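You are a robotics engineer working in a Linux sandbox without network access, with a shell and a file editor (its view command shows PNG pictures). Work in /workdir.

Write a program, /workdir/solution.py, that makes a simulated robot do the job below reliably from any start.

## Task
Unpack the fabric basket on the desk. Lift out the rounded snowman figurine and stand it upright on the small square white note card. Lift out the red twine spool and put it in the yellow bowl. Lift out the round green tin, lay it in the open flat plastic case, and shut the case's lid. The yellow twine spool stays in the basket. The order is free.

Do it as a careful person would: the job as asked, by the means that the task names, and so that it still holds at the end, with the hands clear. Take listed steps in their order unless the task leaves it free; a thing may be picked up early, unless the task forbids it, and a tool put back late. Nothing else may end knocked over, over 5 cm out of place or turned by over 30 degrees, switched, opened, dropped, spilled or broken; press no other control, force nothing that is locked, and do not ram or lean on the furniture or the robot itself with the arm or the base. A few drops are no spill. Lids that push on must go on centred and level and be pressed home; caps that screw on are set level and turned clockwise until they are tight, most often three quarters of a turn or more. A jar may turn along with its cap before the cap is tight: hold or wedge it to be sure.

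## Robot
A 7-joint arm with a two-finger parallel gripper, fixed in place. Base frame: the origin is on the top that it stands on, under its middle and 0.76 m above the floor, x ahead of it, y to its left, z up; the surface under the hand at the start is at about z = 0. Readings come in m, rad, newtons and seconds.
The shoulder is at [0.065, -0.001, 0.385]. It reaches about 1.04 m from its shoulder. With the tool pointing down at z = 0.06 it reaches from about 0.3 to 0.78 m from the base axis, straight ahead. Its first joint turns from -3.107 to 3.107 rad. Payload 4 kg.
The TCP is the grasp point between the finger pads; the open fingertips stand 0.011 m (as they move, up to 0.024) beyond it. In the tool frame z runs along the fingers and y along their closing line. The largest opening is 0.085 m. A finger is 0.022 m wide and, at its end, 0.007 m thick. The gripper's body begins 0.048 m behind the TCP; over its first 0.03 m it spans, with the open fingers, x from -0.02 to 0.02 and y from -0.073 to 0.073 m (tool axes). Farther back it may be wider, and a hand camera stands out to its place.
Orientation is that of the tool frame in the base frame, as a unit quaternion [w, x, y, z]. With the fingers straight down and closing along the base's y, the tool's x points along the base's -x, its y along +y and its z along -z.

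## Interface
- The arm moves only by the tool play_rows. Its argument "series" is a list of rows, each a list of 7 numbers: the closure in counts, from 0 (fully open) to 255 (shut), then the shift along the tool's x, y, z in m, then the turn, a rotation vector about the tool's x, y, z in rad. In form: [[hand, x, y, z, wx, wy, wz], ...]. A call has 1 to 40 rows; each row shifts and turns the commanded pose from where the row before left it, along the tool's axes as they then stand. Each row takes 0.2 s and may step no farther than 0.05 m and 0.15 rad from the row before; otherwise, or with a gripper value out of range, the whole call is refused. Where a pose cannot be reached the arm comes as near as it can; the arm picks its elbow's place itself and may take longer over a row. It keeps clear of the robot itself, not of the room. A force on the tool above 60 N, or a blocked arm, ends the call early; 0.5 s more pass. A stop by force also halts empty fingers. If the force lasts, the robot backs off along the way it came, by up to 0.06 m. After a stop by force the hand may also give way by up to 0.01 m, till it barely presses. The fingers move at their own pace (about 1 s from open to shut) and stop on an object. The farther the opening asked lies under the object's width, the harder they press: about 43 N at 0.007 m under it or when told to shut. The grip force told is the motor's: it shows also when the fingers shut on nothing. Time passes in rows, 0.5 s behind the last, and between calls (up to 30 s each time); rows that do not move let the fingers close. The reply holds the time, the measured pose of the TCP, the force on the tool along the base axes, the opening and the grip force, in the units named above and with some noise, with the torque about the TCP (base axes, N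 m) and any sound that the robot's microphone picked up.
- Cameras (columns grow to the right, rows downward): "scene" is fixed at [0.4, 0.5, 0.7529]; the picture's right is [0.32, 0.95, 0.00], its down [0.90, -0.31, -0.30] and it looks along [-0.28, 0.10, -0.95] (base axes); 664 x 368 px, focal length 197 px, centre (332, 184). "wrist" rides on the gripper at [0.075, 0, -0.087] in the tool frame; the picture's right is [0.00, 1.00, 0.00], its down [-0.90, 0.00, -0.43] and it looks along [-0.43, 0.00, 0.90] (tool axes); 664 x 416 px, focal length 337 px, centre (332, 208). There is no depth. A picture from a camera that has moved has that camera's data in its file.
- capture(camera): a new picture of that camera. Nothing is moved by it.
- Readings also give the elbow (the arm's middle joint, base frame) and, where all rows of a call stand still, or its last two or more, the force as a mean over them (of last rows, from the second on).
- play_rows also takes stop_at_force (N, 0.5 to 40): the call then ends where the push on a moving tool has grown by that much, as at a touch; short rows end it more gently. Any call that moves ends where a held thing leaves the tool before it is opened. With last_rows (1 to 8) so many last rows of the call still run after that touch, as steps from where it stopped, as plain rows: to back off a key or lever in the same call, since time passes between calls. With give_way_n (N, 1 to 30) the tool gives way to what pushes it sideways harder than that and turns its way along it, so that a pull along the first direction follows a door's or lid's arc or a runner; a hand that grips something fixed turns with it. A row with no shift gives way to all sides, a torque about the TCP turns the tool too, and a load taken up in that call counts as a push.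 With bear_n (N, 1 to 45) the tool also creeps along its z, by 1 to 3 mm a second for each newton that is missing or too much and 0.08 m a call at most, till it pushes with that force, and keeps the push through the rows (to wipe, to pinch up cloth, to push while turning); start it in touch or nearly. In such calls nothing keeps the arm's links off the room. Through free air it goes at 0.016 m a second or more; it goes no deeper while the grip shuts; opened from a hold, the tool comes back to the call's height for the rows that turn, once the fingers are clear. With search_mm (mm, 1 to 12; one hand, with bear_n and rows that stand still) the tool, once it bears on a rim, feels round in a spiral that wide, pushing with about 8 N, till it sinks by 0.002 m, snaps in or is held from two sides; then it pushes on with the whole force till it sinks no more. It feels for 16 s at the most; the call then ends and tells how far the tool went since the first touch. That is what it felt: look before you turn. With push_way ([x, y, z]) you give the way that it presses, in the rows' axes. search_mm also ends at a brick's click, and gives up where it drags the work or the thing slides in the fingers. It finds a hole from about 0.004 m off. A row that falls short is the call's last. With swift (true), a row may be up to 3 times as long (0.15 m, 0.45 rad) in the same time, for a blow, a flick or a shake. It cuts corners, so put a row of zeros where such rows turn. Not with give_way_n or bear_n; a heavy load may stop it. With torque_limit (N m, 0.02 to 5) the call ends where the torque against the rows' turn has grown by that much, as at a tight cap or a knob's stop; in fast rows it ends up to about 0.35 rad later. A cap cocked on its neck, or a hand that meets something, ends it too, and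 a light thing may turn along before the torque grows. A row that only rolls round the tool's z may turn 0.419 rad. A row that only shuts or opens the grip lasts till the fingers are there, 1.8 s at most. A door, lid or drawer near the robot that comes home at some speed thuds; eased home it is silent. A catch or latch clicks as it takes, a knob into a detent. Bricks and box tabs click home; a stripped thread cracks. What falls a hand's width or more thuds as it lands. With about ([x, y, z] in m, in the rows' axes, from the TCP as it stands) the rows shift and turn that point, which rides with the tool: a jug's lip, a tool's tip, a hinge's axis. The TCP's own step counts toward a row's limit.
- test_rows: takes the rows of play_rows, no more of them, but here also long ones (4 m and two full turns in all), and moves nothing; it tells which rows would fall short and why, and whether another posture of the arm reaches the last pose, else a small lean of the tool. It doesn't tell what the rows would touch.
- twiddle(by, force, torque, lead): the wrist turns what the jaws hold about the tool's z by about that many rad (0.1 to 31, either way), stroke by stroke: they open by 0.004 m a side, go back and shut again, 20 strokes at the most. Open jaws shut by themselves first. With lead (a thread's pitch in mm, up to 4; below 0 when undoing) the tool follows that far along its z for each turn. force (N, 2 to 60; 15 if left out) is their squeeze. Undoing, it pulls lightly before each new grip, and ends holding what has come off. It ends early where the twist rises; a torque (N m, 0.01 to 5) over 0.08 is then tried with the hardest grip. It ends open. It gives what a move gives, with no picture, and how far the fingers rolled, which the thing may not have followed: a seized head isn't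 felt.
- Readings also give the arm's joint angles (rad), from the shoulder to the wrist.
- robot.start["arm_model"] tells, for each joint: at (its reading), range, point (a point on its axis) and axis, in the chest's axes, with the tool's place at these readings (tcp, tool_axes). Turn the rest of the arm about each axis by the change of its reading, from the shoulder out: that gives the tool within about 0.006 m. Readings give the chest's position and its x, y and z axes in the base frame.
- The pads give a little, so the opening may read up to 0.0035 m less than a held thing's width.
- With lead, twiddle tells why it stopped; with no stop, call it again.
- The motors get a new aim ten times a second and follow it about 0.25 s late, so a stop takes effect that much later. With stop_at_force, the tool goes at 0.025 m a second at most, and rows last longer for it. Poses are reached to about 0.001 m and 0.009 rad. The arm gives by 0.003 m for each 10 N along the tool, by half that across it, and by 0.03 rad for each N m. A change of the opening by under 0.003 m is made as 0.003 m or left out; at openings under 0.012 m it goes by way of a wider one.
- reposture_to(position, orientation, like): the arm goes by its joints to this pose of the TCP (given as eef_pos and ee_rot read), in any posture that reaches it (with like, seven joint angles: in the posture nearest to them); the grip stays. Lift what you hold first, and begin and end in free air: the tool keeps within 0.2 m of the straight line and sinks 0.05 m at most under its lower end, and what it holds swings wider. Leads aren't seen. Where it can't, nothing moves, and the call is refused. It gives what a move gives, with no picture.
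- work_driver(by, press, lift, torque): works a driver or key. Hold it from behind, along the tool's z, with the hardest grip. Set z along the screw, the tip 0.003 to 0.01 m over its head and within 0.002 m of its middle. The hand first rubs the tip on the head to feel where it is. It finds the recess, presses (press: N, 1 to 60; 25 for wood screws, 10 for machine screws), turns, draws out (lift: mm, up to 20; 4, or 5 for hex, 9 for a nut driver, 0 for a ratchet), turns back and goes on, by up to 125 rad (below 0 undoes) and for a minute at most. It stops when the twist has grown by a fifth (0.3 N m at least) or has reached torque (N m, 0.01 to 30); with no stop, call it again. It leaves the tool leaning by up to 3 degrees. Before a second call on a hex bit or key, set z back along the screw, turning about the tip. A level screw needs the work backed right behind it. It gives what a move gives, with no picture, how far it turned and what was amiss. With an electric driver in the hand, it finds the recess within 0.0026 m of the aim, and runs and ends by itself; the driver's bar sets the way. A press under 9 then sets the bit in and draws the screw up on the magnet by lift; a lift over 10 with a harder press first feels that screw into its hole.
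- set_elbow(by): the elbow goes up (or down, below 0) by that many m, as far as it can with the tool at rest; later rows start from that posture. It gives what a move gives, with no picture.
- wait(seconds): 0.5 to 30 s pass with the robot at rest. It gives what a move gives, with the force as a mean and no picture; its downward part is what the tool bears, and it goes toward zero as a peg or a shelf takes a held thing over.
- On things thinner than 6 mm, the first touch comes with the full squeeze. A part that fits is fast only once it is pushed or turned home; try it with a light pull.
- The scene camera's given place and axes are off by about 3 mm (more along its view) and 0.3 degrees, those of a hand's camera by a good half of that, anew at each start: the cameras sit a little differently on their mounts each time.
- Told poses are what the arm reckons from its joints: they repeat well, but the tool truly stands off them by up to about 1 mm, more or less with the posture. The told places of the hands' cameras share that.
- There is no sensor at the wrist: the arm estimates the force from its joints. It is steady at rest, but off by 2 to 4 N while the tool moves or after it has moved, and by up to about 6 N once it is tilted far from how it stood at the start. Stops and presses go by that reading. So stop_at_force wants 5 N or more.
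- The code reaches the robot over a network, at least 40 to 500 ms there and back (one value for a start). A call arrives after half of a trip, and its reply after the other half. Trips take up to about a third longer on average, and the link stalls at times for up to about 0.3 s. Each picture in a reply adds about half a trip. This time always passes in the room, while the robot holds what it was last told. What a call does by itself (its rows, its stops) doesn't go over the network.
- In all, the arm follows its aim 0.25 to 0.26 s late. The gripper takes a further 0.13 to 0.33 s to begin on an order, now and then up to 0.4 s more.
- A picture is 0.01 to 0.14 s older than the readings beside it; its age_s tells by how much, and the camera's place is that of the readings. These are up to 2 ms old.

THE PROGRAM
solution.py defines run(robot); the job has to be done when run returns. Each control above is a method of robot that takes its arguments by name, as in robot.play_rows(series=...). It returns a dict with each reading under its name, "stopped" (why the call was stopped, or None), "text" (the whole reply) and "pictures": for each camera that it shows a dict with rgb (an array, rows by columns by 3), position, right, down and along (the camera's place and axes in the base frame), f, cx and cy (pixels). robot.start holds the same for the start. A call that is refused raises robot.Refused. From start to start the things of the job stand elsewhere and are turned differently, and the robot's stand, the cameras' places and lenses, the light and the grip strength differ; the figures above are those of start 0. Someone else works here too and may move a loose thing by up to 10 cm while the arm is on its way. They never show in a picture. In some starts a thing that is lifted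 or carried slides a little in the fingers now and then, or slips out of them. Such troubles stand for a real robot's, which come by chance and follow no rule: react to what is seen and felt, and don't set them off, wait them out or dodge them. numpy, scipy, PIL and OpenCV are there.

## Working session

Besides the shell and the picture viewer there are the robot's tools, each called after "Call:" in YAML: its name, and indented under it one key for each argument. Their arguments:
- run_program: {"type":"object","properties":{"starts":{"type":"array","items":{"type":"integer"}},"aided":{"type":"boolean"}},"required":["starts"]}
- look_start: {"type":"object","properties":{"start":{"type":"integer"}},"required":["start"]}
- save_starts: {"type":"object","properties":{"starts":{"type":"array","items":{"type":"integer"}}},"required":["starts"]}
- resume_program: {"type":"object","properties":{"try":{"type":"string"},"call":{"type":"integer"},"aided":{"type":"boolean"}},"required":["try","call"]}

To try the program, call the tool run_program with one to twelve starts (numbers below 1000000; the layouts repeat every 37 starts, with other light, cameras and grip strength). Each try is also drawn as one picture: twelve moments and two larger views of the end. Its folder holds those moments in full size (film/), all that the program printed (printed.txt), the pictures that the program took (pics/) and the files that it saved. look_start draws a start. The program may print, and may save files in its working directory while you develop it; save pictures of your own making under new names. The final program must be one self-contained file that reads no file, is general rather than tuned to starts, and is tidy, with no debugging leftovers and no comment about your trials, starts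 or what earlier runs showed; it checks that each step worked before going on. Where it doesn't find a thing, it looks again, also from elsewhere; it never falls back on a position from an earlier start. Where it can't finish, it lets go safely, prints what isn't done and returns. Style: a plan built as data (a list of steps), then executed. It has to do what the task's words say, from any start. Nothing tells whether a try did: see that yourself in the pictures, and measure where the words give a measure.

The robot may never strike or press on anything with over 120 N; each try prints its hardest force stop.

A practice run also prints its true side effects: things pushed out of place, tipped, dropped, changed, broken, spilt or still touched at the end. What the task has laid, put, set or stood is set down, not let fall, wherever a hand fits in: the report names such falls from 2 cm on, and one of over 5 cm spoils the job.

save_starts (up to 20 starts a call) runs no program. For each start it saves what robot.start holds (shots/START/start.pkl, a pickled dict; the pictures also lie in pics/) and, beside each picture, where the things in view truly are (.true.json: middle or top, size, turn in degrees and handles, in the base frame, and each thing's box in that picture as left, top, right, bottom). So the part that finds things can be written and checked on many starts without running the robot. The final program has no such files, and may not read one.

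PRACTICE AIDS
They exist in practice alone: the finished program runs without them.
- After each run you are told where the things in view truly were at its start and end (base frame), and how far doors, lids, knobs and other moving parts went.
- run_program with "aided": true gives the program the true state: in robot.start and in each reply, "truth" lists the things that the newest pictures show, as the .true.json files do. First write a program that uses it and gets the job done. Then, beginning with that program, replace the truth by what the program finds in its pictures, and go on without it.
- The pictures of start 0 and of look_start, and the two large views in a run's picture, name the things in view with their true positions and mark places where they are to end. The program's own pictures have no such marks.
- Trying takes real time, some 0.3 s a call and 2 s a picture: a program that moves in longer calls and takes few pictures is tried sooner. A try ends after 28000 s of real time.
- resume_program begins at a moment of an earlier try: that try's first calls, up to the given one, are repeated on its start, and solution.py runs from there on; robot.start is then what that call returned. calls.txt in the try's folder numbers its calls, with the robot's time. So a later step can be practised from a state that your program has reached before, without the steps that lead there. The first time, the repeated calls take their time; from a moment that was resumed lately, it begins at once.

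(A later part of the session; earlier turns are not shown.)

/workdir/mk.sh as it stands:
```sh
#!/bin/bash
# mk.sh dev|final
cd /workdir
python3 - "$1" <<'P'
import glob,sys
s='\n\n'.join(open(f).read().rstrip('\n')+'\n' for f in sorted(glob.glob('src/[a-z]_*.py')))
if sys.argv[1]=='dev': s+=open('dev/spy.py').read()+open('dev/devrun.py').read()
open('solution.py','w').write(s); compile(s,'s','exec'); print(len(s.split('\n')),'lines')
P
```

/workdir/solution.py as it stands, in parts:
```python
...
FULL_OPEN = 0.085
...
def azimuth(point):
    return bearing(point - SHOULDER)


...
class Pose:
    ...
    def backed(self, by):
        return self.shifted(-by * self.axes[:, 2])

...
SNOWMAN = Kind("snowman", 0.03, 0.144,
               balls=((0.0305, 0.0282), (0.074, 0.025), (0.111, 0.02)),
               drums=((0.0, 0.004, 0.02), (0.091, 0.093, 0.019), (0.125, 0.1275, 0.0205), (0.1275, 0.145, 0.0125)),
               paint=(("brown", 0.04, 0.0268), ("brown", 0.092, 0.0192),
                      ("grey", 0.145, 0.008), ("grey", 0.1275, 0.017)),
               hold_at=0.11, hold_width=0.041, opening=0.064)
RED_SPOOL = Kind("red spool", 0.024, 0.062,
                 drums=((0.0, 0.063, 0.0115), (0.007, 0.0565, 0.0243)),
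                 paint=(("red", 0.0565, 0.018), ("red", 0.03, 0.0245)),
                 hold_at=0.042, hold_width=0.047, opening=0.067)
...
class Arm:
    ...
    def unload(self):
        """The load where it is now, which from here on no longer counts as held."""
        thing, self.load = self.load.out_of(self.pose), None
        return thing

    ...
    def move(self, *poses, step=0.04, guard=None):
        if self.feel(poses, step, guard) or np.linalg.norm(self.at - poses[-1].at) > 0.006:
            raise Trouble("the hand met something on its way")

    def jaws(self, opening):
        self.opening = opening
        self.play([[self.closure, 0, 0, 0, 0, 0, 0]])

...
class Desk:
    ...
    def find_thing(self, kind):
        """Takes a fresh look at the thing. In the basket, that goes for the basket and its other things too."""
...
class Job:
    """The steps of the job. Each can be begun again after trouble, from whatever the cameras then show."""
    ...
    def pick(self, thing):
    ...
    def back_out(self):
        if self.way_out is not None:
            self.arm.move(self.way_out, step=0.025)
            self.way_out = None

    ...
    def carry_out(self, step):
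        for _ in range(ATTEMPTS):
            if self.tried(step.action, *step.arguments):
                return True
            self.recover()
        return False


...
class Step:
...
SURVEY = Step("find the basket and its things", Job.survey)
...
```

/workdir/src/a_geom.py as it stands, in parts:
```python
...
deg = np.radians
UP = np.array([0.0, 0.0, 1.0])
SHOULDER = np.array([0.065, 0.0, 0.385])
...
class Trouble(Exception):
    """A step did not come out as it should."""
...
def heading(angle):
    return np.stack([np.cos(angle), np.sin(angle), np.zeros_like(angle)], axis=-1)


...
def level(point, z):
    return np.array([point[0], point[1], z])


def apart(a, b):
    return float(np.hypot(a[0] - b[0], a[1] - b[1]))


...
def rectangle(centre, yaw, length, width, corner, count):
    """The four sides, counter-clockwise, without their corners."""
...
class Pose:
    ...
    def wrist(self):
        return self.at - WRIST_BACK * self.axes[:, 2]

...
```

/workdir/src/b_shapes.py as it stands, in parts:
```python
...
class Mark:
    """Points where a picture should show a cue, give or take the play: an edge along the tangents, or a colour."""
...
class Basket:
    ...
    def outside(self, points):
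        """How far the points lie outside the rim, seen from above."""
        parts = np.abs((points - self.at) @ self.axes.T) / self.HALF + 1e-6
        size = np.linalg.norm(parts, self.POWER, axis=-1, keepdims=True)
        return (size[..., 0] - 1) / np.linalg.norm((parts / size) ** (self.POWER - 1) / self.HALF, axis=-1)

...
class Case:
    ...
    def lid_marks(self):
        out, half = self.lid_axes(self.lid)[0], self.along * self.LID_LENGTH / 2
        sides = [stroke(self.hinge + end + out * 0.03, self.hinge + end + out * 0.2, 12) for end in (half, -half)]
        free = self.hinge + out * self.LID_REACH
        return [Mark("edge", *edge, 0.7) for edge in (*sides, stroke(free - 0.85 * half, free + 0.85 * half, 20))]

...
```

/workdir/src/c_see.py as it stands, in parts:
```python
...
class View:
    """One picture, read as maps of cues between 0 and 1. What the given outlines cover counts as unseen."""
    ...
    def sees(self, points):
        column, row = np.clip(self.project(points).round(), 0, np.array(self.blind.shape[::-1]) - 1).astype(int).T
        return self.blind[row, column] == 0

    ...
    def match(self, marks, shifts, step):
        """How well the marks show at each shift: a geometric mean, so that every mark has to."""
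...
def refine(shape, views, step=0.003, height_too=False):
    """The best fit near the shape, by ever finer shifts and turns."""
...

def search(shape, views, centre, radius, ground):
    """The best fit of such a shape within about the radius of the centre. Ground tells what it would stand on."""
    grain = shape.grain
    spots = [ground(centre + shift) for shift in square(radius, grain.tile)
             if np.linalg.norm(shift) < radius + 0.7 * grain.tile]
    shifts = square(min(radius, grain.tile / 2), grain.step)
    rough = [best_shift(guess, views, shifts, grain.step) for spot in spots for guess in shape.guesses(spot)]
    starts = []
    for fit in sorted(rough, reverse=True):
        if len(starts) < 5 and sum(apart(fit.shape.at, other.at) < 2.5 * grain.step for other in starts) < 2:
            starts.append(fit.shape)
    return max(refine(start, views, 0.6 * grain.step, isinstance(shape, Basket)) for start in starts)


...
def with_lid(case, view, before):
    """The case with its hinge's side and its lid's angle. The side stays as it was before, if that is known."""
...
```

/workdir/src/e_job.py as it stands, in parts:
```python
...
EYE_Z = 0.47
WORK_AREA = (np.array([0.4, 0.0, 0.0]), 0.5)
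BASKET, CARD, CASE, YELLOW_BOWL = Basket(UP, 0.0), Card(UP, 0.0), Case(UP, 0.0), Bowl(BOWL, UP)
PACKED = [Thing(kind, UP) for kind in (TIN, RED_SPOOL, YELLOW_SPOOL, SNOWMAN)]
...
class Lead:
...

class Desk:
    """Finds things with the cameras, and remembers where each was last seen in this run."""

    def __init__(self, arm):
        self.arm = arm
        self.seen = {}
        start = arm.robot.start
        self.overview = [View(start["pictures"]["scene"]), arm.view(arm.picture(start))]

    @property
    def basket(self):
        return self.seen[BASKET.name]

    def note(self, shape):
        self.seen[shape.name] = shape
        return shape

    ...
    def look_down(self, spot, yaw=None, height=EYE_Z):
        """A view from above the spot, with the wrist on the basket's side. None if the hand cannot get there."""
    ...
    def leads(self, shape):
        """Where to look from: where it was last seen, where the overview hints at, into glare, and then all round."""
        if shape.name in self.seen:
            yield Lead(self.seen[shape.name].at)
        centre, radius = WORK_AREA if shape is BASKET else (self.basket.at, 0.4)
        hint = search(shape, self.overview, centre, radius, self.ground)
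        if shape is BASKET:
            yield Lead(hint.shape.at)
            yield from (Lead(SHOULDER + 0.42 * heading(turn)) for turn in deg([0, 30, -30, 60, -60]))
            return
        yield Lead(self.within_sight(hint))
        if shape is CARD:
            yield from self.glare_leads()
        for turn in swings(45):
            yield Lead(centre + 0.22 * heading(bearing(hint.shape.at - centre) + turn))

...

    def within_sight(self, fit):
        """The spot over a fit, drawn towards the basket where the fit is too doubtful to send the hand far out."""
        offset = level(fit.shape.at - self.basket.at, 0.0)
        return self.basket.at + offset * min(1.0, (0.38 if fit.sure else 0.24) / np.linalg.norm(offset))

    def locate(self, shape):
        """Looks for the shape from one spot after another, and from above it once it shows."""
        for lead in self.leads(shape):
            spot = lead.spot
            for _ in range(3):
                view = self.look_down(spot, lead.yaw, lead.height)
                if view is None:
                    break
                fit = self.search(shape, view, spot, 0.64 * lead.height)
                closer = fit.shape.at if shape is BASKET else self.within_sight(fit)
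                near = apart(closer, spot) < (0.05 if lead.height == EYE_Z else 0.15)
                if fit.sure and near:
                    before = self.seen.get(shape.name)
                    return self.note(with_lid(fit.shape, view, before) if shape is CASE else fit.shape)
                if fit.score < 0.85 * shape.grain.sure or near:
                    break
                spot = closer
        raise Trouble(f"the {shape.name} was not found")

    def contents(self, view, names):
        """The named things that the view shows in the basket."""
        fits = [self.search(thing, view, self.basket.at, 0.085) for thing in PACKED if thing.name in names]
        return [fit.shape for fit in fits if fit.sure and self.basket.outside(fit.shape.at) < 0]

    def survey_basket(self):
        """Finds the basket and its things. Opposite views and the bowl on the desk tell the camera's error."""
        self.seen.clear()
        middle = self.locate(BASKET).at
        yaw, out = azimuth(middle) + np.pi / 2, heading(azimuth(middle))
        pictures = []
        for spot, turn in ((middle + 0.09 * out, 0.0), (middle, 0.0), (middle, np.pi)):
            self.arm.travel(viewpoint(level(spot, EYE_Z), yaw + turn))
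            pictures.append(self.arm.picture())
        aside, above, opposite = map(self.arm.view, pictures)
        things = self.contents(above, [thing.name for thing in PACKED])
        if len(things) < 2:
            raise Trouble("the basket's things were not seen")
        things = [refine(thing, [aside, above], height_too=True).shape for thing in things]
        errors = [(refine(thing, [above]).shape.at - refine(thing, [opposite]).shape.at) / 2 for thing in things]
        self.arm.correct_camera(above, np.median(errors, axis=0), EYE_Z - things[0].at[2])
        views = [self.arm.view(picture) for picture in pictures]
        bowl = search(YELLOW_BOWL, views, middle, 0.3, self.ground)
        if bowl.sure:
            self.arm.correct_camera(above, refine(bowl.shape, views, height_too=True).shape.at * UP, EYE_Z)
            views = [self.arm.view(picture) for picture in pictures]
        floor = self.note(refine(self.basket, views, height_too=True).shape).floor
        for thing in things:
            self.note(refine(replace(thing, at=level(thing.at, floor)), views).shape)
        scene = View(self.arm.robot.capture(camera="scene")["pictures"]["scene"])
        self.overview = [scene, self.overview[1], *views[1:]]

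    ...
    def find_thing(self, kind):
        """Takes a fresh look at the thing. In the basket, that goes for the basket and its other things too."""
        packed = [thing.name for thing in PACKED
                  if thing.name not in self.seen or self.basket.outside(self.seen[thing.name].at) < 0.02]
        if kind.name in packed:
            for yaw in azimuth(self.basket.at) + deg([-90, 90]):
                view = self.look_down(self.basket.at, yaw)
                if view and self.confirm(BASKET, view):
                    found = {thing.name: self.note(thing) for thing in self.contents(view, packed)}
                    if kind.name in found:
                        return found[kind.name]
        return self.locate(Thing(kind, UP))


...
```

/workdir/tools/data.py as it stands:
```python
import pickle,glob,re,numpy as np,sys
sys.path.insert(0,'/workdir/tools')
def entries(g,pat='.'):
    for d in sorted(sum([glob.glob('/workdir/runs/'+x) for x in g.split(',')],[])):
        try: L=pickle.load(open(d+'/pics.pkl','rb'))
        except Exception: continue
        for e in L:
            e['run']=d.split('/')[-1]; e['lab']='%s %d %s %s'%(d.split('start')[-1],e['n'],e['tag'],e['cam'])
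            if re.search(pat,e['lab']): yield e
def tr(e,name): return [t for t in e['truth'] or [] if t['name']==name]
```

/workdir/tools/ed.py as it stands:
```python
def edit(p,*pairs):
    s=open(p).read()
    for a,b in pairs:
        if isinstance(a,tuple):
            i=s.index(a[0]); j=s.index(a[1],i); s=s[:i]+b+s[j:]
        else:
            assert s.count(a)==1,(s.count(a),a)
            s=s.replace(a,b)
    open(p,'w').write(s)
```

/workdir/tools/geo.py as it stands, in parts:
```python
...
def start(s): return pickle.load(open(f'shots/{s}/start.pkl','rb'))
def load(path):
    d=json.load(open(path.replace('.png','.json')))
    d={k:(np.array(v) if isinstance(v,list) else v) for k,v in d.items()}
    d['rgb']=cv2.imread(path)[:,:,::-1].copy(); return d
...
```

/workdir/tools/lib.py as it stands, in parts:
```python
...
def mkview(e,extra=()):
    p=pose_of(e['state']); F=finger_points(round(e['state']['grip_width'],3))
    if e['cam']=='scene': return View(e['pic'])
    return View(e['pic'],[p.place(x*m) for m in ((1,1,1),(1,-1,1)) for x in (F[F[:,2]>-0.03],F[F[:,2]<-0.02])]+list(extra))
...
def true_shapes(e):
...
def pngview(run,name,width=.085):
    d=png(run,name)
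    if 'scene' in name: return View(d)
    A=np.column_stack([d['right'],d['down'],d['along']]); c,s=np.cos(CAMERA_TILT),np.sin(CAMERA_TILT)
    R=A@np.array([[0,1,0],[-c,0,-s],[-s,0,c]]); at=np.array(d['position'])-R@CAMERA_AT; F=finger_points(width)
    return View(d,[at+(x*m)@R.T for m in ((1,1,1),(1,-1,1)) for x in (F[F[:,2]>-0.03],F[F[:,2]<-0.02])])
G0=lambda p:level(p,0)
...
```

Call:
save_starts:
  starts: [200,237,274,320,321,322,323,324,325,326,327,328,329,330,331,332,339,341,348,385]

```text
shots/200: start.pkl, pics/000_scene.true.json, pics/000_wrist.true.json
shots/237: start.pkl, pics/000_scene.true.json, pics/000_wrist.true.json
shots/274: start.pkl, pics/000_scene.true.json, pics/000_wrist.true.json
shots/320: start.pkl, pics/000_scene.true.json, pics/000_wrist.true.json
shots/321: start.pkl, pics/000_scene.true.json, pics/000_wrist.true.json
shots/322: start.pkl, pics/000_scene.true.json, pics/000_wrist.true.json
shots/323: start.pkl, pics/000_scene.true.json, pics/000_wrist.true.json
shots/324: start.pkl, pics/000_scene.true.json, pics/000_wrist.true.json
shots/325: start.pkl, pics/000_scene.true.json, pics/000_wrist.true.json
shots/326: start.pkl, pics/000_scene.true.json, pics/000_wrist.true.json
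shots/327: start.pkl, pics/000_scene.true.json, pics/000_wrist.true.json
shots/328: start.pkl, pics/000_scene.true.json, pics/000_wrist.true.json
shots/329: start.pkl, pics/000_scene.true.json, pics/000_wrist.true.json
shots/330: start.pkl, pics/000_scene.true.json, pics/000_wrist.true.json
shots/331: start.pkl, pics/000_scene.true.json, pics/000_wrist.true.json
shots/332: start.pkl, pics/000_scene.true.json, pics/000_wrist.true.json
shots/339: start.pkl, pics/000_scene.true.json, pics/000_wrist.true.json
shots/341: start.pkl, pics/000_scene.true.json, pics/000_wrist.true.json
shots/348: start.pkl, pics/000_scene.true.json, pics/000_wrist.true.json
shots/385: start.pkl, pics/000_scene.true.json, pics/000_wrist.true.json
```

```bash
cd /workdir && cat >> tools/lib.py <<'P'
def shot(n):
    s=pickle.load(open('/workdir/shots/%s/start.pkl'%n,'rb')); T={}
    for c in ('scene','wrist'):
        j=json.load(open('/workdir/shots/%s/pics/000_%s.true.json'%(n,c)))
        for t in (j if isinstance(j,list) else j.get('things',j.get('truth'))): T.setdefault(t['name'],t)
    V=[View(s['pictures']['scene']),mkview(dict(state=s,cam='wrist',pic=s['pictures']['wrist']))]
    return s,V,T
SHOTS=sorted(int(x) for x in os.listdir('/workdir/shots'))
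P
python3 - <<'P'
exec(open('tools/ed.py').read())
edit('src/c_see.py',
('''def search(shape, views, centre, radius, ground):
    """The best fit of such a shape within about the radius of the centre. Ground tells what it would stand on."""
''','''def candidates(shape, views, centre, radius, ground):
    """The best few fits of such a shape within about the radius of the centre. Ground tells what it would stand on."""
'''),
('''    return max(refine(start, views, 0.6 * grain.step, isinstance(shape, Basket)) for start in starts)
''','''    return [refine(start, views, 0.6 * grain.step, isinstance(shape, Basket)) for start in starts]


def search(shape, views, centre, radius, ground):
    return max(candidates(shape, views, centre, radius, ground))
'''))
P
cat > /tmp/a.py <<'P'
exec(open('/workdir/tools/lib.py').read())
for n in SHOTS[int(sys.argv[1])::2]:
    s,V,T=shot(n); b=np.array(T['note card']['centre'])-(.244,-.004,0) if 'fabric basket' not in T else np.array(T['fabric basket']['centre'])
    C=candidates(BASKET,V,*WORK_AREA,G0); o=[]
    for f in sorted(C,reverse=True):
        th=[max(search(t,[v],f.shape.at,.085,lambda p:level(p,max(0,f.shape.floor))).score for v in V) for t in PACKED[:3]]
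        o.append((apart(f.shape.at,b)<.04,round(f.score,2),round(f.shape.floor,2),round(float(np.mean(th)),2)))
    print(n,'T',max([x[1:] for x in o if x[0]],default=None),'F',[x[1:] for x in o if not x[0]][:2],flush=True)
P
(python3 /tmp/a.py 0 > /tmp/o0 & python3 /tmp/a.py 1 > /tmp/o1; wait); sort -n /tmp/o0 /tmp/o1 | sed 's/np.float64//g; s/[(),]//g'
```

```text
0 T 0.47 0.04 0.42 F [0.29 0.04 0.16 0.25 -0.01 0.14]
1 T 0.42 0.03 0.37 F [0.28 0.05 0.13 0.24 -0.02 0.32]
2 T 0.43 0.04 0.48 F [0.32 -0.04 0.19 0.3 0.02 0.17]
3 T 0.44 0.04 0.62 F [0.24 0.03 0.27 0.24 0.03 0.26]
4 T 0.43 0.03 0.57 F [0.22 0.04 0.15]
5 T 0.41 0.04 0.46 F [0.27 0.05 0.17 0.27 0.05 0.17]
6 T 0.42 0.03 0.52 F [0.27 0.01 0.32 0.24 -0.03 0.24]
7 T 0.42 0.04 0.52 F [0.27 0.04 0.16 0.24 -0.02 0.44]
8 T 0.5 0.04 0.55 F [0.29 -0.02 0.28 0.23 0.02 0.16]
9 T 0.4 0.04 0.56 F [0.34 -0.01 0.19 0.34 -0.01 0.19]
10 T 0.39 0.04 0.56 F [0.29 0.05 0.25 0.23 0.02 0.25]
11 T 0.46 0.03 0.53 F [0.31 -0.04 0.17 0.22 0.01 0.45]
12 T 0.42 0.04 0.37 F [0.26 0.01 0.27 0.24 0.04 0.27]
13 T 0.51 0.04 0.6 F [0.33 0.06 0.27 0.28 -0.02 0.16]
14 T 0.41 0.04 0.51 F [0.2 0.01 0.13]
15 T 0.4 0.04 0.44 F [0.29 0.03 0.16 0.27 0.01 0.16]
16 T 0.47 0.04 0.46 F [0.32 0.04 0.17 0.27 0.04 0.15]
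17 T 0.45 0.04 0.55 F [0.29 -0.01 0.18 0.26 0.01 0.16]
18 T 0.47 0.04 0.62 F [0.27 0.04 0.62 0.25 0.03 0.26]
19 T 0.46 0.03 0.58 F []
20 T 0.42 0.03 0.54 F [0.23 0.01 0.11 0.22 -0.01 0.11]
21 T 0.39 0.03 0.44 F [0.26 0.03 0.25 0.2 0.0 0.36]
22 T 0.5 0.03 0.56 F [0.29 -0.02 0.19 0.27 -0.04 0.19]
23 T 0.47 0.03 0.56 F [0.2 0.04 0.12 0.2 0.02 0.17]
24 T 0.47 0.03 0.48 F [0.23 0.0 0.35 0.23 0.06 0.17]
25 T 0.44 0.04 0.51 F [0.3 -0.04 0.2 0.3 -0.04 0.2]
26 T 0.5 0.04 0.52 F [0.26 0.05 0.52 0.25 0.04 0.25]
27 T 0.42 0.03 0.3 F [0.32 -0.02 0.13 0.26 -0.02 0.22]
28 T 0.39 0.04 0.23 F [0.25 -0.0 0.24]
29 T 0.39 0.04 0.46 F [0.24 0.03 0.13 0.19 -0.02 0.15]
30 T 0.44 0.04 0.45 F [0.23 0.04 0.44 0.22 -0.01 0.26]
31 T 0.48 0.04 0.5 F [0.3 -0.0 0.18 0.3 -0.0 0.18]
32 T 0.42 0.03 0.33 F [0.28 -0.02 0.14 0.28 -0.02 0.14]
33 T 0.4 0.03 0.42 F [0.24 -0.03 0.26 0.23 0.04 0.16]
34 T 0.5 0.04 0.61 F [0.26 0.04 0.29 0.25 -0.02 0.2]
35 T 0.44 0.03 0.56 F [0.24 -0.03 0.12 0.23 -0.02 0.23]
36 T 0.46 0.04 0.49 F [0.27 -0.02 0.19 0.27 -0.02 0.19]
200 T 0.28 0.04 0.34 F [0.31 -0.04 0.16 0.29 0.04 0.24]
237 T 0.44 0.04 0.57 F [0.29 0.03 0.19 0.29 0.02 0.19]
274 T 0.51 0.05 0.5 F [0.27 -0.01 0.17]
300 T 0.46 0.03 0.53 F [0.19 0.0 0.12]
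301 T 0.48 0.02 0.35 F [0.25 0.04 0.23 0.22 -0.01 0.28]
302 T 0.46 0.04 0.49 F [0.3 -0.0 0.2 0.3 -0.0 0.2]
303 T 0.37 0.04 0.27 F [0.22 0.01 0.17 0.22 0.01 0.17]
304 T 0.35 0.04 0.23 F [0.23 0.05 0.17]
305 T 0.45 0.03 0.59 F [0.23 0.01 0.19 0.21 0.01 0.15]
306 T 0.36 0.04 0.43 F [0.25 -0.04 0.15 0.19 0.01 0.17]
307 T 0.39 0.04 0.49 F [0.29 -0.04 0.19 0.22 0.02 0.19]
308 T 0.41 0.04 0.57 F [0.31 0.07 0.29 0.25 -0.02 0.26]
309 T 0.49 0.04 0.51 F [0.28 0.04 0.16 0.28 0.04 0.16]
310 T 0.47 0.03 0.57 F [0.22 0.02 0.13 0.21 0.02 0.13]
311 T 0.46 0.03 0.59 F [0.31 0.04 0.27 0.31 0.04 0.27]
312 T 0.41 0.03 0.57 F [0.28 0.05 0.29 0.27 0.05 0.28]
313 T 0.46 0.04 0.41 F [0.26 0.04 0.14 0.25 0.02 0.13]
314 T 0.5 0.04 0.43 F [0.29 -0.03 0.29 0.28 -0.02 0.29]
315 T 0.4 0.03 0.53 F [0.26 -0.03 0.25 0.25 -0.03 0.25]
316 T 0.42 0.04 0.43 F [0.35 0.0 0.16 0.35 0.0 0.16]
317 T 0.57 0.04 0.55 F [0.3 -0.01 0.26 0.3 0.04 0.56]
318 T 0.42 0.04 0.42 F [0.35 0.01 0.38 0.34 0.01 0.37]
319 T 0.43 0.04 0.49 F [0.25 0.01 0.29 0.24 0.02 0.31]
320 T 0.44 0.04 0.59 F [0.27 0.01 0.28 0.27 0.03 0.26]
321 T 0.39 0.03 0.47 F [0.31 -0.02 0.17 0.29 0.06 0.45]
322 T 0.43 0.04 0.45 F [0.24 0.04 0.2 0.21 -0.01 0.2]
323 T 0.43 0.03 0.55 F [0.26 0.04 0.17 0.26 0.04 0.17]
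324 T 0.42 0.03 0.47 F [0.3 0.03 0.26 0.3 0.03 0.26]
325 T 0.36 0.04 0.42 F [0.28 0.06 0.16 0.26 0.01 0.15]
326 T 0.56 0.04 0.48 F [0.25 0.04 0.16 0.24 0.05 0.16]
327 T 0.54 0.04 0.52 F [0.23 0.01 0.23 0.21 0.02 0.16]
328 T 0.49 0.04 0.62 F [0.27 -0.02 0.15 0.25 0.05 0.26]
329 T 0.43 0.03 0.53 F [0.3 0.03 0.26 0.24 0.01 0.16]
330 T 0.46 0.04 0.62 F [0.24 0.04 0.39 0.22 -0.01 0.28]
331 T 0.48 0.04 0.53 F [0.29 0.04 0.26 0.29 0.04 0.26]
332 T 0.44 0.05 0.52 F [0.23 0.0 0.54 0.21 0.05 0.42]
339 T 0.45 0.04 0.5 F [0.25 0.01 0.15 0.24 -0.01 0.23]
341 T 0.46 0.04 0.59 F [0.27 -0.01 0.34 0.22 0.02 0.38]
348 T 0.39 0.04 0.31 F [0.34 -0.02 0.16 0.32 0.01 0.15]
385 T 0.46 0.03 0.33 F [0.31 0.0 0.15 0.29 0.04 0.23]
```

```bash
cd /workdir && cat > /tmp/a.py <<'P'
exec(open('/workdir/tools/lib.py').read())
if sys.argv[1]=='0':
    o=[]
    for n in SHOTS:
        s,V,T=shot(n); c=T.get('project case')
        if not c: continue
        c=np.array(c.get('centre',c.get('top')))
        b=np.array(T['note card']['centre'])-(.244,-.004,0) if 'fabric basket' not in T else np.array(T['fabric basket']['centre'])
        C=candidates(CASE,V,b,.4,G0)
        o.append((round(max([f.score for f in C if apart(f.shape.at,c)<.03],default=0),2),round(max([f.score for f in C if apart(f.shape.at,c)>.05],default=0),2),n))
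    print('hint (2 start views): true,false,start',sorted(o,key=lambda x:x[0]-x[1])[:10],'max false',max(x[1] for x in o),'median true',np.median([x[0] for x in o]))
else:
    Fs=[];Ts=[]
    cases={}
    for e in entries('018_start4,018_start10,018_start30,018_start35,016_start80,016_start8[78],013_start82','wrist'):
        S=true_shapes(e); c=cases[e['run']]=S.get('case',cases.get(e['run']))
        if c is None or not re.search('locate|survey',e['tag']) or e['pic']['position'][2]<.45: continue
        v=mkview(e); C=candidates(CASE,[v],level(v.eye,0),.3,G0)
        Fs.append((round(max([f.score for f in C if apart(f.shape.at,c.at)>.05],default=0),2),e['lab'][:6]))
        if 'case' in e['tag']: Ts.append((round(max([f.score for f in C if apart(f.shape.at,c.at)<.02],default=0),2),round(apart(v.eye,c.at),2),e['lab'][:6]))
    print('false',len(Fs),sorted(Fs)[::-1][:8]); print('true',sorted(Ts)[:10])
    for r,c in (('019_start230',(.328,.527)),('019_start228',(.221,.554))):
        F=[]
        for n in sorted(glob.glob('/workdir/runs/'+r+'/pics/*wrist.png'))[:14]:
            v=pngview(r,n.split('/')[-1][:-4]); C=candidates(CASE,[v],level(v.eye,0),.3,G0)
            F.append((round(max([f.score for f in C if apart(f.shape.at,c)<.02],default=0),2),round(max([f.score for f in C if apart(f.shape.at,c)>.05],default=0),2)))
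        print(r,F)
P
(python3 /tmp/a.py 0 > /tmp/o0 & python3 /tmp/a.py 1 > /tmp/o1; wait); cat /tmp/o0 /tmp/o1 | sed 's/np.float64//g'
```

```text
hint (2 start views): true,false,start [(0, 0.25, 33), (0, 0.24, 319), (0, 0.23, 1), (0, 0.23, 339), (0, 0.22, 7), (0, 0.22, 310), (0, 0.21, 12), (0, 0.21, 321), (0, 0.21, 324), (0, 0.2, 315)] max false 0.26 median true 0.33
false 65 [(0.3, '35 4 s'), (0.3, '30 11 '), (0.29, '88 17 '), (0.29, '82 13 '), (0.29, '82 11 '), (0.28, '82 98 '), (0.28, '82 17 '), (0.27, '88 11 ')]
true [(0, 0.28, '10 11 '), (0, 0.3, '80 11 '), (0.35, 0.14, '80 13 '), (0.4, 0.0, '35 13 '), (0.41, 0.0, '35 94 '), (0.42, 0.18, '10 13 '), (0.44, 0.0, '4 128 '), (0.44, 0.0, '4 13 l'), (0.44, 0.0, '80 96 '), (0.44, 0.0, '88 13 ')]
019_start230 [(0, 0.23), (0, 0.21), (0, 0.22), (0, 0.22), (0, 0.23), (0.35, 0.24), (0.33, 0.24), (0, 0.23), (0.3, 0.19), (0.35, 0.25), (0, 0.23), (0, 0.24), (0, 0.28), (0, 0.25)]
019_start228 [(0, 0.25), (0, 0.23), (0, 0.25), (0, 0.24), (0, 0.23), (0, 0.22), (0.37, 0.24), (0.45, 0.22), (0, 0.21), (0, 0.28), (0, 0.23), (0, 0.2), (0, 0.2), (0, 0.18)]
```

```bash
cd /workdir && cat > /tmp/a.py <<'P'
exec(open('/workdir/tools/lib.py').read())
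def feats(f,v):
    c=with_lid(f.shape,v,None); z=np.zeros((1,3))
    wall=np.vstack([s[0] for s in rectangle(f.shape.at+UP*.035,f.shape.yaw,.21,.32,.025,10)]); wall=wall[v.sees(wall)]
    g=v.match([Mark('grey',wall)],z,0)[0] if len(wall) else 0
    return tuple(round(float(x),2) for x in (f.score,refine(c,[v],.001).score,v.match(c.lid_marks(),z,.002)[0],g))
Fs=[];Ts=[]
def take(v,c,lab):
    C=candidates(CASE,[v],level(v.eye,0),.3,G0)
    t=max([f for f in C if apart(f.shape.at,c)<.02],default=None); f=max([f for f in C if apart(f.shape.at,c)>.05],default=None)
    if t: Ts.append((*feats(t,v),lab))
    if f and f.score>.235: Fs.append((*feats(f,v),round(apart(f.shape.at,c),2),lab))
if sys.argv[1]=='1':
    cases={}
    for e in entries('018_start10,018_start30,018_start35,016_start80,016_start88,013_start82','wrist'):
        S=true_shapes(e); c=cases[e['run']]=S.get('case',cases.get(e['run']))
        if c is None or not re.search('locate|survey',e['tag']) or e['pic']['position'][2]<.45: continue
        take(mkview(e),c.at,e['lab'][:5])
else:
    for r,c in (('019_start230',(.328,.527)),('019_start228',(.221,.554)),('019_start200',(.25,.422)),('019_start209',(.25,.493))):
        for n in sorted(glob.glob('/workdir/runs/'+r+'/pics/*wrist.png'))[1:(14 if r[-2] in '23' else 8)]:
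            n=n.split('/')[-1][:-4]; take(pngview(r,n),c,r[-3:]+' '+n[:3])
print('T',*sorted(Ts)[:12],sep='\n'); print('F',*sorted(Fs)[::-1][:12],sep='\n')
P
(python3 /tmp/a.py 0 > /tmp/o0 & python3 /tmp/a.py 1 > /tmp/o1; wait); paste /tmp/o0 /tmp/o1 | sed "s/np.float64//g; s/[(),']//g"
```

```text
T	T
0.3 0.28 0.3 0.87 230 021	0.26 0.22 0.15 0.91 35 2 
0.33 0.36 0.54 0.98 230 016	0.26 0.22 0.15 0.91 35 6 
0.35 0.4 0.61 0.94 230 024	0.27 0.22 0.16 0.91 35 4 
0.35 0.4 0.63 0.94 230 014	0.28 0.24 0.15 0.98 30 6 
0.37 0.33 0.31 0.91 228 016	0.29 0.23 0.15 0.98 30 2 
0.42 0.42 0.64 0.7 200 005	0.29 0.24 0.15 0.97 30 4 
0.44 0.48 0.71 0.75 209 016	0.35 0.35 0.49 0.84 80 13
0.45 0.42 0.47 0.48 228 019	0.4 0.45 0.64 0.65 35 13
0.48 0.4 0.32 0.75 209 014	0.41 0.45 0.64 0.64 35 94
0.48 0.48 0.64 0.71 200 016	0.42 0.33 0.22 0.86 10 13
0.48 0.49 0.66 0.74 200 018	0.44 0.4 0.41 0.58 80 96
0.48 0.5 0.69 0.74 200 007	0.44 0.45 0.62 0.86 88 95
F	F
0.28 0.28 0.31 0.2 0.73 230 033	0.3 0.31 0.46 0.63 0.05 30 11
0.28 0.26 0.26 0.78 0.08 200 002	0.3 0.24 0.2 0.71 0.28 35 4 
0.28 0.25 0.22 0.38 0.56 228 025	0.29 0.28 0.29 0.81 0.29 88 17
0.27 0.23 0.22 0.78 0.08 200 007	0.29 0.25 0.22 0.76 0.07 82 13
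0.27 0.21 0.17 0.78 0.08 200 018	0.29 0.22 0.22 0.99 0.07 82 11
0.26 0.23 0.25 0.7 0.08 200 011	0.28 0.24 0.23 0.51 0.53 82 17
0.26 0.22 0.26 0.73 0.08 209 014	0.28 0.24 0.21 0.78 0.07 82 98
0.25 0.25 0.34 0.13 0.5 228 005	0.27 0.28 0.42 0.62 0.05 88 11
0.25 0.25 0.32 0.3 0.39 209 019	0.27 0.25 0.23 0.84 0.28 30 4 
0.25 0.23 0.22 0.96 0.08 230 024	0.27 0.24 0.22 0.68 0.56 30 17
0.25 0.22 0.26 0.11 0.8 230 036	0.27 0.24 0.21 0.41 0.56 35 17
0.25 0.21 0.17 0.6 0.28 209 005	0.27 0.23 0.19 0.66 0.1 35 11
```

```bash
cd /workdir && python3 - <<'P'
exec(open('tools/ed.py').read())
edit('src/e_job.py',
('''class Desk:
''','''def packed_fit(thing, basket, view):
    return search(thing, [view], basket.at, 0.085, lambda point: level(point, max(basket.floor, 0.0)))


def contents(basket, view, things):
    """Those of the things that the view shows in the basket."""
    fits = [packed_fit(thing, basket, view) for thing in things]
    return [fit.shape for fit in fits if fit.sure and basket.outside(fit.shape.at) < 0]


def promise(fit, views):
    """How much a fit looks like the basket, counting what shows in it."""
    return fit.score + np.mean([max(packed_fit(thing, fit.shape, view) for view in views).score for thing in PACKED])


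class Desk:
'''),
(('''        centre, radius = WORK_AREA if shape''','''        yield Lead(self.within_sight(hint))'''),
'''        if shape is BASKET:
            hints = candidates(shape, self.overview, *WORK_AREA, self.ground)
            yield Lead(max(hints, key=lambda fit: promise(fit, self.overview)).shape.at)
            yield from (Lead(SHOULDER + 0.42 * heading(turn)) for turn in deg([0, 30, -30, 60, -60]))
            return
        centre = self.basket.at
        hint = search(shape, self.overview, centre, 0.4, self.ground)
'''),
(('''    def within_sight(self, fit):''','''    def survey_basket(self):'''),
'''    def within_sight(self, fit):
        """The spot over a fit, drawn towards the basket where the fit is too doubtful to send the hand far out."""
        offset = level(fit.shape.at - self.basket.at, 0.0)
        farthest = np.interp(fit.score / fit.shape.grain.sure, (0.75, 1.0), (0.24, 0.38))
        return self.basket.at + offset * min(1.0, farthest / np.linalg.norm(offset))

    def sightings(self, shape):
        """Looks for the shape from one spot after another, and from above it once it shows."""
        for lead in self.leads(shape):
            spot = lead.spot
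            for _ in range(3):
                view = self.look_down(spot, lead.yaw, lead.height)
                if view is None:
                    break
                fit = self.search(shape, view, spot, 0.64 * lead.height)
                closer = fit.shape.at if shape is BASKET else self.within_sight(fit)
                near = apart(closer, spot) < (0.05 if lead.height == EYE_Z else 0.15)
                if fit.sure and near:
                    yield fit.shape, view
                if fit.score < 0.85 * shape.grain.sure or near:
                    break
                spot = closer

    def locate(self, shape):
        """The first sighting of the shape. A basket counts only with things in it."""
        for found, view in self.sightings(shape):
            if shape is CASE:
                return self.note(with_lid(found, view, self.seen.get(CASE.name)))
            if shape is not BASKET or len(contents(found, view, PACKED)) > 1:
                return self.note(found)
        raise Trouble(f"the {shape.name} was not found")

'''),
('''        things = self.contents(above, [thing.name for thing in PACKED])
''','''        things = contents(self.basket, above, PACKED)
'''),
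('''        packed = [thing.name for thing in PACKED
                  if thing.name not in self.seen or self.basket.outside(self.seen[thing.name].at) < 0.02]
        if kind.name in packed:
''','''        packed = [thing for thing in PACKED
                  if thing.name not in self.seen or self.basket.outside(self.seen[thing.name].at) < 0.02]
        if any(thing.kind is kind for thing in packed):
'''),
('''for thing in self.contents(view, packed)}''','''for thing in contents(self.basket, view, packed)}'''))
P
cat > /tmp/a.py <<'P'
exec(open('/workdir/tools/lib.py').read())
o=[]
for n in [200,348,318,316,18,332,317,303,304,28,27,9,321,30][int(sys.argv[1])::2]:
    s,V,T=shot(n); b=np.array(T['note card']['centre'])-(.244,-.004,0) if 'fabric basket' not in T else np.array(T['fabric basket']['centre'])
    t=time.time(); C=candidates(BASKET,V,*WORK_AREA,G0); P=[(promise(f,V),apart(f.shape.at,b)) for f in C]
    o.append((n,round(max(p for p,d in P if d<.04),2),round(max([p for p,d in P if d>=.04],default=0),2),round(time.time()-t)))
print(o)
v=pngview('019_start200','002_wrist'); f=search(BASKET,[v],level(v.eye,0),.3,G0); print([round(packed_fit(t,f.shape,v).score,2) for t in PACKED])
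P
(python3 /tmp/a.py 0 > /tmp/o0 & python3 /tmp/a.py 1 > /tmp/o1; wait); cat /tmp/o0 /tmp/o1 | sed "s/np.float64//g"
```

```text
[(200, (0.63), (0.53), 9), (318, (0.87), (0.74), 10), (18, (1.06), (0.87), 9), (317, (1.1), (0.84), 8), (304, (0.64), (0.42), 8), (27, (0.77), (0.48), 8), (321, (0.85), (0.71), 9)]
[0.17, 0.17, 0.12, 0.22]
[(348, (0.71), (0.52), 9), (316, (0.86), (0.53), 10), (332, (0.96), (0.74), 8), (303, (0.66), (0.4), 10), (28, (0.68), (0.53), 8), (9, (0.94), (0.72), 8), (30, (0.89), (0.69), 8)]
[0.17, 0.17, 0.12, 0.22]
```

```bash
cd /workdir && cat > dev/droptest.py <<'P'


def _drop(job, kind, height):
    arm, desk = job.arm, job.desk
    thing = desk.find_thing(kind)
    plain = Job.back_out
    Job.back_out = lambda self: None
    try: job.pick(thing)
    finally: Job.back_out = plain
    arm.move(job.grasp.backed(height))
    arm.unload(); arm.opening = kind.opening
    arm.move(job.grasp.backed(height + 0.08), step=0.02)
    job.back_out(); desk.note(thing)
    arm.jaws(FULL_OPEN)
    desk.look_down(desk.basket.at, azimuth(desk.basket.at) - np.pi / 2)
    T = [t for t in arm.robot.truth if t['name'] in ('twine spool', 'snowman figurine')]
    print(kind.name, height, [(t['name'][:5], t['centre'], t.get('tilt')) for t in T])
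    return all((t.get('tilt') or 0) < 10 for t in T if (t['name'][0] == 's') == (kind is SNOWMAN))
def _drops(job):
    for kind in (SNOWMAN, RED_SPOOL)[::-1]:
        for h in (0.04, 0.06, 0.1):
            if not _drop(job, kind, h): break
PLAN = [SURVEY, Step('drops', _drops)]
ATTEMPTS = 1
def run(robot):
    job = Job(robot)
    for step in PLAN: job.carry_out(step)
P
./mk.sh final && cat dev/droptest.py dev/spy.py dev/devrun.py >> solution.py
```

```text
1329 lines
```

Call:
run_program:
  starts: [200,302,309]
  aided: true

```text
start 200: the program ran to its end; ended at 196 s after 108 calls; force stops 0; side effects: snowman was dropped, not set down; twine was dropped, not set down; twine spool was let fall 11 cm into its place; picture: runs/022_start200/film.png
truly, at the start (base frame, m): snowman figurine middle [0.46, 0.134, 0.109], turned 135.0 degrees; note card middle [0.64, 0.138, 0.0], turned 170.0 degrees; twine spool middle [0.396, 0.205, 0.068], turned 135.0 degrees; glazed bowl middle [0.608, 0.283, 0.026], turned 135.0 degrees; ring tin middle [0.339, 0.141, 0.049], turned 135.0 degrees; project case top [0.25, 0.422, 0.003], turned 45.0 degrees; project case lid middle [0.184, 0.487, 0.163], turned to 80.0 degrees (shut 0.0, open 88.0); grey curtain middle [0.111, 0.516, 0.672], its own corners [[-0.114, 0.314, 0.041], [0.307, 0.724, 0.037], [0.262, 0.699, 1.305], [-0.074, 0.363, 1.305]], 3% lying open; eraser middle [0.028, 0.255, 0.005], turned 165.0 degrees; paper pad middle [0.228, 0.401, 0.01], turned 51.0 degrees; project case middle [0.25, 0.422, 0.025], turned 45.0 degrees
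truly, at the end (base frame, m): snowman figurine middle [0.445, 0.085, 0.109], turned 148.0 degrees; note card middle [0.64, 0.138, 0.0], turned 170.0 degrees; twine spool middle [0.441, 0.154, 0.059], turned -99.0 degrees; glazed bowl middle [0.608, 0.283, 0.026], turned 135.0 degrees; ring tin middle [0.34, 0.142, 0.049], turned 135.0 degrees; project case top [0.25, 0.422, 0.003], turned 45.0 degrees; project case lid middle [0.184, 0.487, 0.163], turned to 80.0 degrees (shut 0.0, open 88.0); fabric basket middle [0.397, 0.142, 0.113], turned 135.0 degrees; twine spool middle [0.395, 0.07, 0.068], turned 133.0 degrees; pocket folder middle [0.382, 0.149, 0.028], turned 52.0 degrees; pocket folder middle [0.385, 0.159, 0.022], turned 48.0 degrees; pocket folder middle [0.403, 0.163, 0.016], turned 44.0 degrees; pocket folder middle [0.4, 0.173, 0.01], turned 50.0 degrees; pocket folder middle [0.403, 0.184, 0.004], turned 42.0 degrees; tab box middle [0.491, 0.35, 0.028], turned 55.0 degrees; paper pad middle [0.228, 0.401, 0.01], turned 51.0 degrees
truly, parts that move: project case lid turns from 0 (shut) to 88 (open) degrees: 80 at the start, 80 to 80 on the way, 80 at the end; floor lamp neck turns from -100 (shut) to 0 (open) degrees: -0 at the start, -0 to -0 on the way, -0 at the end
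call 27 red spool 0.04 [('snowm', [0.46, 0.134, 0.109], 0), ('twine', [0.396, 0.197, 0.068], 0), ('twine', [0.396, 0.071, 0.068], 0)]
call 45 red spool 0.06 [('snowm', [0.46, 0.134, 0.109], 0), ('twine', [0.395, 0.192, 0.068], 0), ('twine', [0.396, 0.071, 0.068], 0)]
call 63 red spool 0.1 [('snowm', [0.46, 0.134, 0.109], 0), ('twine', [0.435, 0.186, 0.072], 64), ('twine', [0.396, 0.071, 0.068], 0)]
call 81 snowman 0.04 [('snowm', [0.443, 0.133, 0.109], 0), ('twine', [0.437, 0.186, 0.071], 67), ('twine', [0.396, 0.071, 0.068], 0)]
call 99 snowman 0.06 [('snowm', [0.445, 0.085, 0.109], 0), ('twine', [0.441, 0.154, 0.059], 90), ('twine', [0.395, 0.07, 0.068], 0)]
call 107 trouble: the snowman has moved

start 302: the program ran to its end; ended at 103 s after 55 calls; force stops 0; side effects: twine was dropped, not set down; twine spool was let fall 7 cm into its place; picture: runs/022_start302/film.png
truly, at the start (base frame, m): snowman figurine middle [0.424, 0.24, 0.109], turned 135.0 degrees; note card middle [0.605, 0.244, 0.0], turned 170.0 degrees; twine spool middle [0.361, 0.311, 0.068], turned 135.0 degrees; glazed bowl middle [0.573, 0.389, 0.026], turned 135.0 degrees; ring tin middle [0.304, 0.247, 0.049], turned 135.0 degrees; project case top [0.221, 0.554, 0.003], turned -134.0 degrees; project case lid middle [0.287, 0.491, 0.163], turned to 80.0 degrees (shut 0.0, open 88.0); grey curtain middle [0.077, 0.619, 0.672], its own corners [[-0.148, 0.421, 0.041], [0.272, 0.829, 0.037], [0.227, 0.805, 1.305], [-0.109, 0.47, 1.305]], 3% lying open; pearl pack middle [0.141, 0.471, 0.009], turned -134.0 degrees; project case middle [0.221, 0.554, 0.025], turned -134.0 degrees; eraser middle [-0.007, 0.361, 0.005], turned 165.0 degrees
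truly, at the end (base frame, m): snowman figurine middle [0.424, 0.241, 0.109], turned 135.0 degrees; note card middle [0.605, 0.244, 0.0], turned 170.0 degrees; twine spool middle [0.362, 0.301, 0.068], turned 134.0 degrees; glazed bowl middle [0.573, 0.389, 0.026], turned 135.0 degrees; ring tin middle [0.304, 0.248, 0.049], turned 135.0 degrees; project case top [0.221, 0.554, 0.003], turned -134.0 degrees; project case lid middle [0.287, 0.491, 0.163], turned to 80.0 degrees (shut 0.0, open 88.0); fabric basket middle [0.361, 0.248, 0.113], turned 135.0 degrees; twine spool middle [0.361, 0.177, 0.068], turned 135.0 degrees; pocket folder middle [0.347, 0.255, 0.028], turned 52.0 degrees; pocket folder middle [0.35, 0.265, 0.022], turned 48.0 degrees; pocket folder middle [0.368, 0.269, 0.016], turned 44.0 degrees; pocket folder middle [0.364, 0.279, 0.01], turned 50.0 degrees; pocket folder middle [0.368, 0.29, 0.004], turned 42.0 degrees; tab box middle [0.456, 0.456, 0.028], turned 55.0 degrees; pearl pack middle [0.141, 0.471, 0.009], turned -134.0 degrees
truly, parts that move: project case lid turns from 0 (shut) to 88 (open) degrees: 80 at the start, 80 to 80 on the way, 80 at the end
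call 27 red spool 0.04 [('snowm', [0.424, 0.24, 0.109], 0), ('twine', [0.36, 0.3, 0.068], 0), ('twine', [0.361, 0.177, 0.068], 0)]
call 45 red spool 0.06 [('snowm', [0.424, 0.24, 0.109], 0), ('twine', [0.362, 0.301, 0.068], 0), ('twine', [0.361, 0.177, 0.068], 0)]
call 54 trouble: the hand met something on its way

start 309: the program ran to its end; ended at 104 s after 35 calls; force stops 0; side effects: twine spool was let fall 3 cm into its place; picture: runs/022_start309/film.png
truly, at the start (base frame, m): snowman figurine middle [0.424, 0.17, 0.109], turned 135.0 degrees; note card middle [0.605, 0.173, 0.0], turned 170.0 degrees; twine spool middle [0.361, 0.24, 0.068], turned 135.0 degrees; glazed bowl middle [0.573, 0.318, 0.026], turned 135.0 degrees; ring tin middle [0.304, 0.177, 0.049], turned 135.0 degrees; project case lid middle [0.149, 0.523, 0.163], turned to 80.0 degrees (shut 0.0, open 88.0); fabric basket middle [0.361, 0.177, 0.113], turned 135.0 degrees; twine spool middle [0.361, 0.106, 0.068], turned 135.0 degrees
truly, at the end (base frame, m): snowman figurine middle [0.424, 0.17, 0.109], turned 135.0 degrees; note card middle [0.605, 0.173, 0.0], turned 170.0 degrees; twine spool middle [0.36, 0.231, 0.068], turned 136.0 degrees; glazed bowl middle [0.573, 0.318, 0.026], turned 135.0 degrees; ring tin middle [0.304, 0.177, 0.049], turned 135.0 degrees; project case top [0.214, 0.457, 0.003], turned 45.0 degrees; project case lid middle [0.149, 0.523, 0.163], turned to 80.0 degrees (shut 0.0, open 88.0); fabric basket middle [0.361, 0.177, 0.113], turned 135.0 degrees; twine spool middle [0.361, 0.106, 0.068], turned 135.0 degrees; pocket folder middle [0.347, 0.184, 0.028], turned 52.0 degrees; pocket folder middle [0.35,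 0.195, 0.022], turned 48.0 degrees; pocket folder middle [0.368, 0.198, 0.016], turned 44.0 degrees; pocket folder middle [0.364, 0.209, 0.01], turned 50.0 degrees; pocket folder middle [0.368, 0.219, 0.004], turned 42.0 degrees; tab box middle [0.456, 0.385, 0.028], turned 55.0 degrees; paper pad middle [0.193, 0.436, 0.01], turned 51.0 degrees
truly, parts that move: project case lid turns from 0 (shut) to 88 (open) degrees: 80 at the start, 80 to 80 on the way, 80 at the end; floor lamp neck turns from -100 (shut) to 0 (open) degrees: -0 at the start, -0 to -0 on the way, -0 at the end
call 27 red spool 0.04 [('snowm', [0.424, 0.17, 0.109], 0), ('twine', [0.36, 0.231, 0.068], 0), ('twine', [0.361, 0.106, 0.068], 0)]
call 34 trouble: the hand met something on its way
```

```bash
cd /workdir && ./mk.sh final; for s in 309:26:36 302:46:56; do IFS=: read a b c <<< "$s"; echo "== $a"; awk -v b=$b -v c=$c '/^[0-9]/{n=$1} n>=b && n<=c' runs/022_start$a/trace.txt | grep -v -E 'refine|search|note (yellow|tin)' | sed -E 's/, /,/g' | cut -c1-210; done
```

```text
1329 lines
== 309
26 repo  t=75.0 p=[0.3421,0.2011,0.3594] F=[1.2,0.6,-0.8] w=0.0853 g=0.1 q=[1.1,0.3,0.1,1.8,0.4,1.3,-2.1] 
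27 capture 
    # PRINT red spool 0.04 [('snowm',[0.424,0.17,0.109],0),('twine',[0.36,0.231,0.068],0),('twine',[0.361,0.106,0.068],0)]
28 repo find_thing:spool t=76.2 p=[0.342,0.201,0.3593] F=[1.2,0.6,-0.8] w=0.0853 g=0.0 q=[1.1,0.3,0.1,1.8,0.4,1.3,-2.1] 
29 capture find_thing:spool
    # note basket [0.3574,0.1758,0.1952] yaw 135.5
    # note red spool [0.3593,0.2287,0.0362]
    # note snowman [0.4232,0.1678,0.0362]
30 play pick:spool t=79.1 p=[0.3424,0.2015,0.3594] F=[1.2,0.4,-0.4] w=0.0673 g=0.1 q=[1.1,0.3,0.1,1.8,0.4,1.3,-2.1] mean force: [1.12,0.4,-0.54]
    # plan_grasp [0.359,0.229,0.078] yaw -159 pitch -8 roll 2.85 cpu 1.8
31 repo pick:spool t=95.7 p=[0.3238,0.215,0.3502] F=[0.5,-0.4,0.6] w=0.0673 g=0.0 q=[0.4,0.1,-0.4,2.0,0.1,1.0,2.7] 
32 play pick:spool t=97.2 p=[0.3376,0.2203,0.2402] F=[0.3,0.5,0.8] w=0.0673 g=0.1 q=[0.4,0.3,-0.3,2.2,0.3,0.6,2.5] 
33 capture pick:spool
    # note red spool [0.359,0.229,0.0362]
34 play pick:spool t=101.9 p=[0.3487,0.2248,0.1624] F=[0.0,-0.7,2.5] w=0.0675 g=0.2 q=[0.5,0.5,-0.2,2.2,0.5,0.3,2.4] stopped in row 3: the force on the tool changed by as much as was asked; the commanded pose n
    # PRINT trouble: the hand met something on its way
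35 play recover t=103.4 p=[0.3379,0.2212,0.2412] F=[-0.8,0.1,0.9] w=0.0673 g=0.1 q=[0.4,0.3,-0.4,2.2,0.3,0.6,2.5] 
    # rss 218 cpu total 18
== 302
46 repo find_thing:spool t=86.9 p=[0.3398,0.2706,0.3589] F=[0.5,-0.1,0.3] w=0.0853 g=0.2 q=[1.2,0.3,0.1,1.7,0.4,1.3,-2.1] 
47 capture find_thing:spool
    # note basket [0.3597,0.2474,0.1929] yaw 133.7
    # note red spool [0.3616,0.301,0.0339]
    # note snowman [0.4244,0.2406,0.0339]
48 play pick:spool t=89.1 p=[0.3398,0.2706,0.3589] F=[0.5,-0.1,0.3] w=0.0673 g=0.0 q=[1.2,0.3,0.1,1.7,0.4,1.3,-2.1] mean force: [0.57,-0.11,0.27]
    # plan_grasp [0.362,0.301,0.076] yaw -93 pitch 0 roll -2.42 cpu 2.4
49 repo pick:spool t=93.3 p=[0.3623,0.3013,0.3503] F=[0.1,0.9,0.0] w=0.0673 g=0.1 q=[0.8,0.3,0.0,1.6,-0.0,1.2,-2.4] 
50 play pick:spool t=94.5 p=[0.3613,0.3011,0.2375] F=[-0.8,-0.1,0.4] w=0.0673 g=0.0 q=[0.8,0.5,0.0,1.8,-0.0,0.8,-2.4] 
51 capture pick:spool
    # note red spool [0.3619,0.3021,0.0339]
52 play pick:spool t=99.8 p=[0.3621,0.3007,0.126] F=[0.0,-0.5,-0.4] w=0.0673 g=0.1 q=[0.8,0.7,0.0,1.9,-0.0,0.5,-2.4] 
53 capture pick:spool
    # note red spool [0.3623,0.3025,0.0339]
54 play pick:spool t=101.6 p=[0.3621,0.3005,0.1112] F=[-0.4,-1.1,0.6] w=0.0673 g=0.0 q=[0.8,0.7,0.0,1.9,-0.0,0.5,-2.4] stopped in row 1: the force on the tool changed by as much as was asked; the commanded pose
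    # PRINT trouble: the hand met something on its way
55 play recover t=103.4 p=[0.361,0.3018,0.2384] F=[0.2,-0.2,-0.3] w=0.0673 g=0.1 q=[0.8,0.5,0.1,1.8,-0.0,0.8,-2.4] 
    # rss 217 cpu total 23
```

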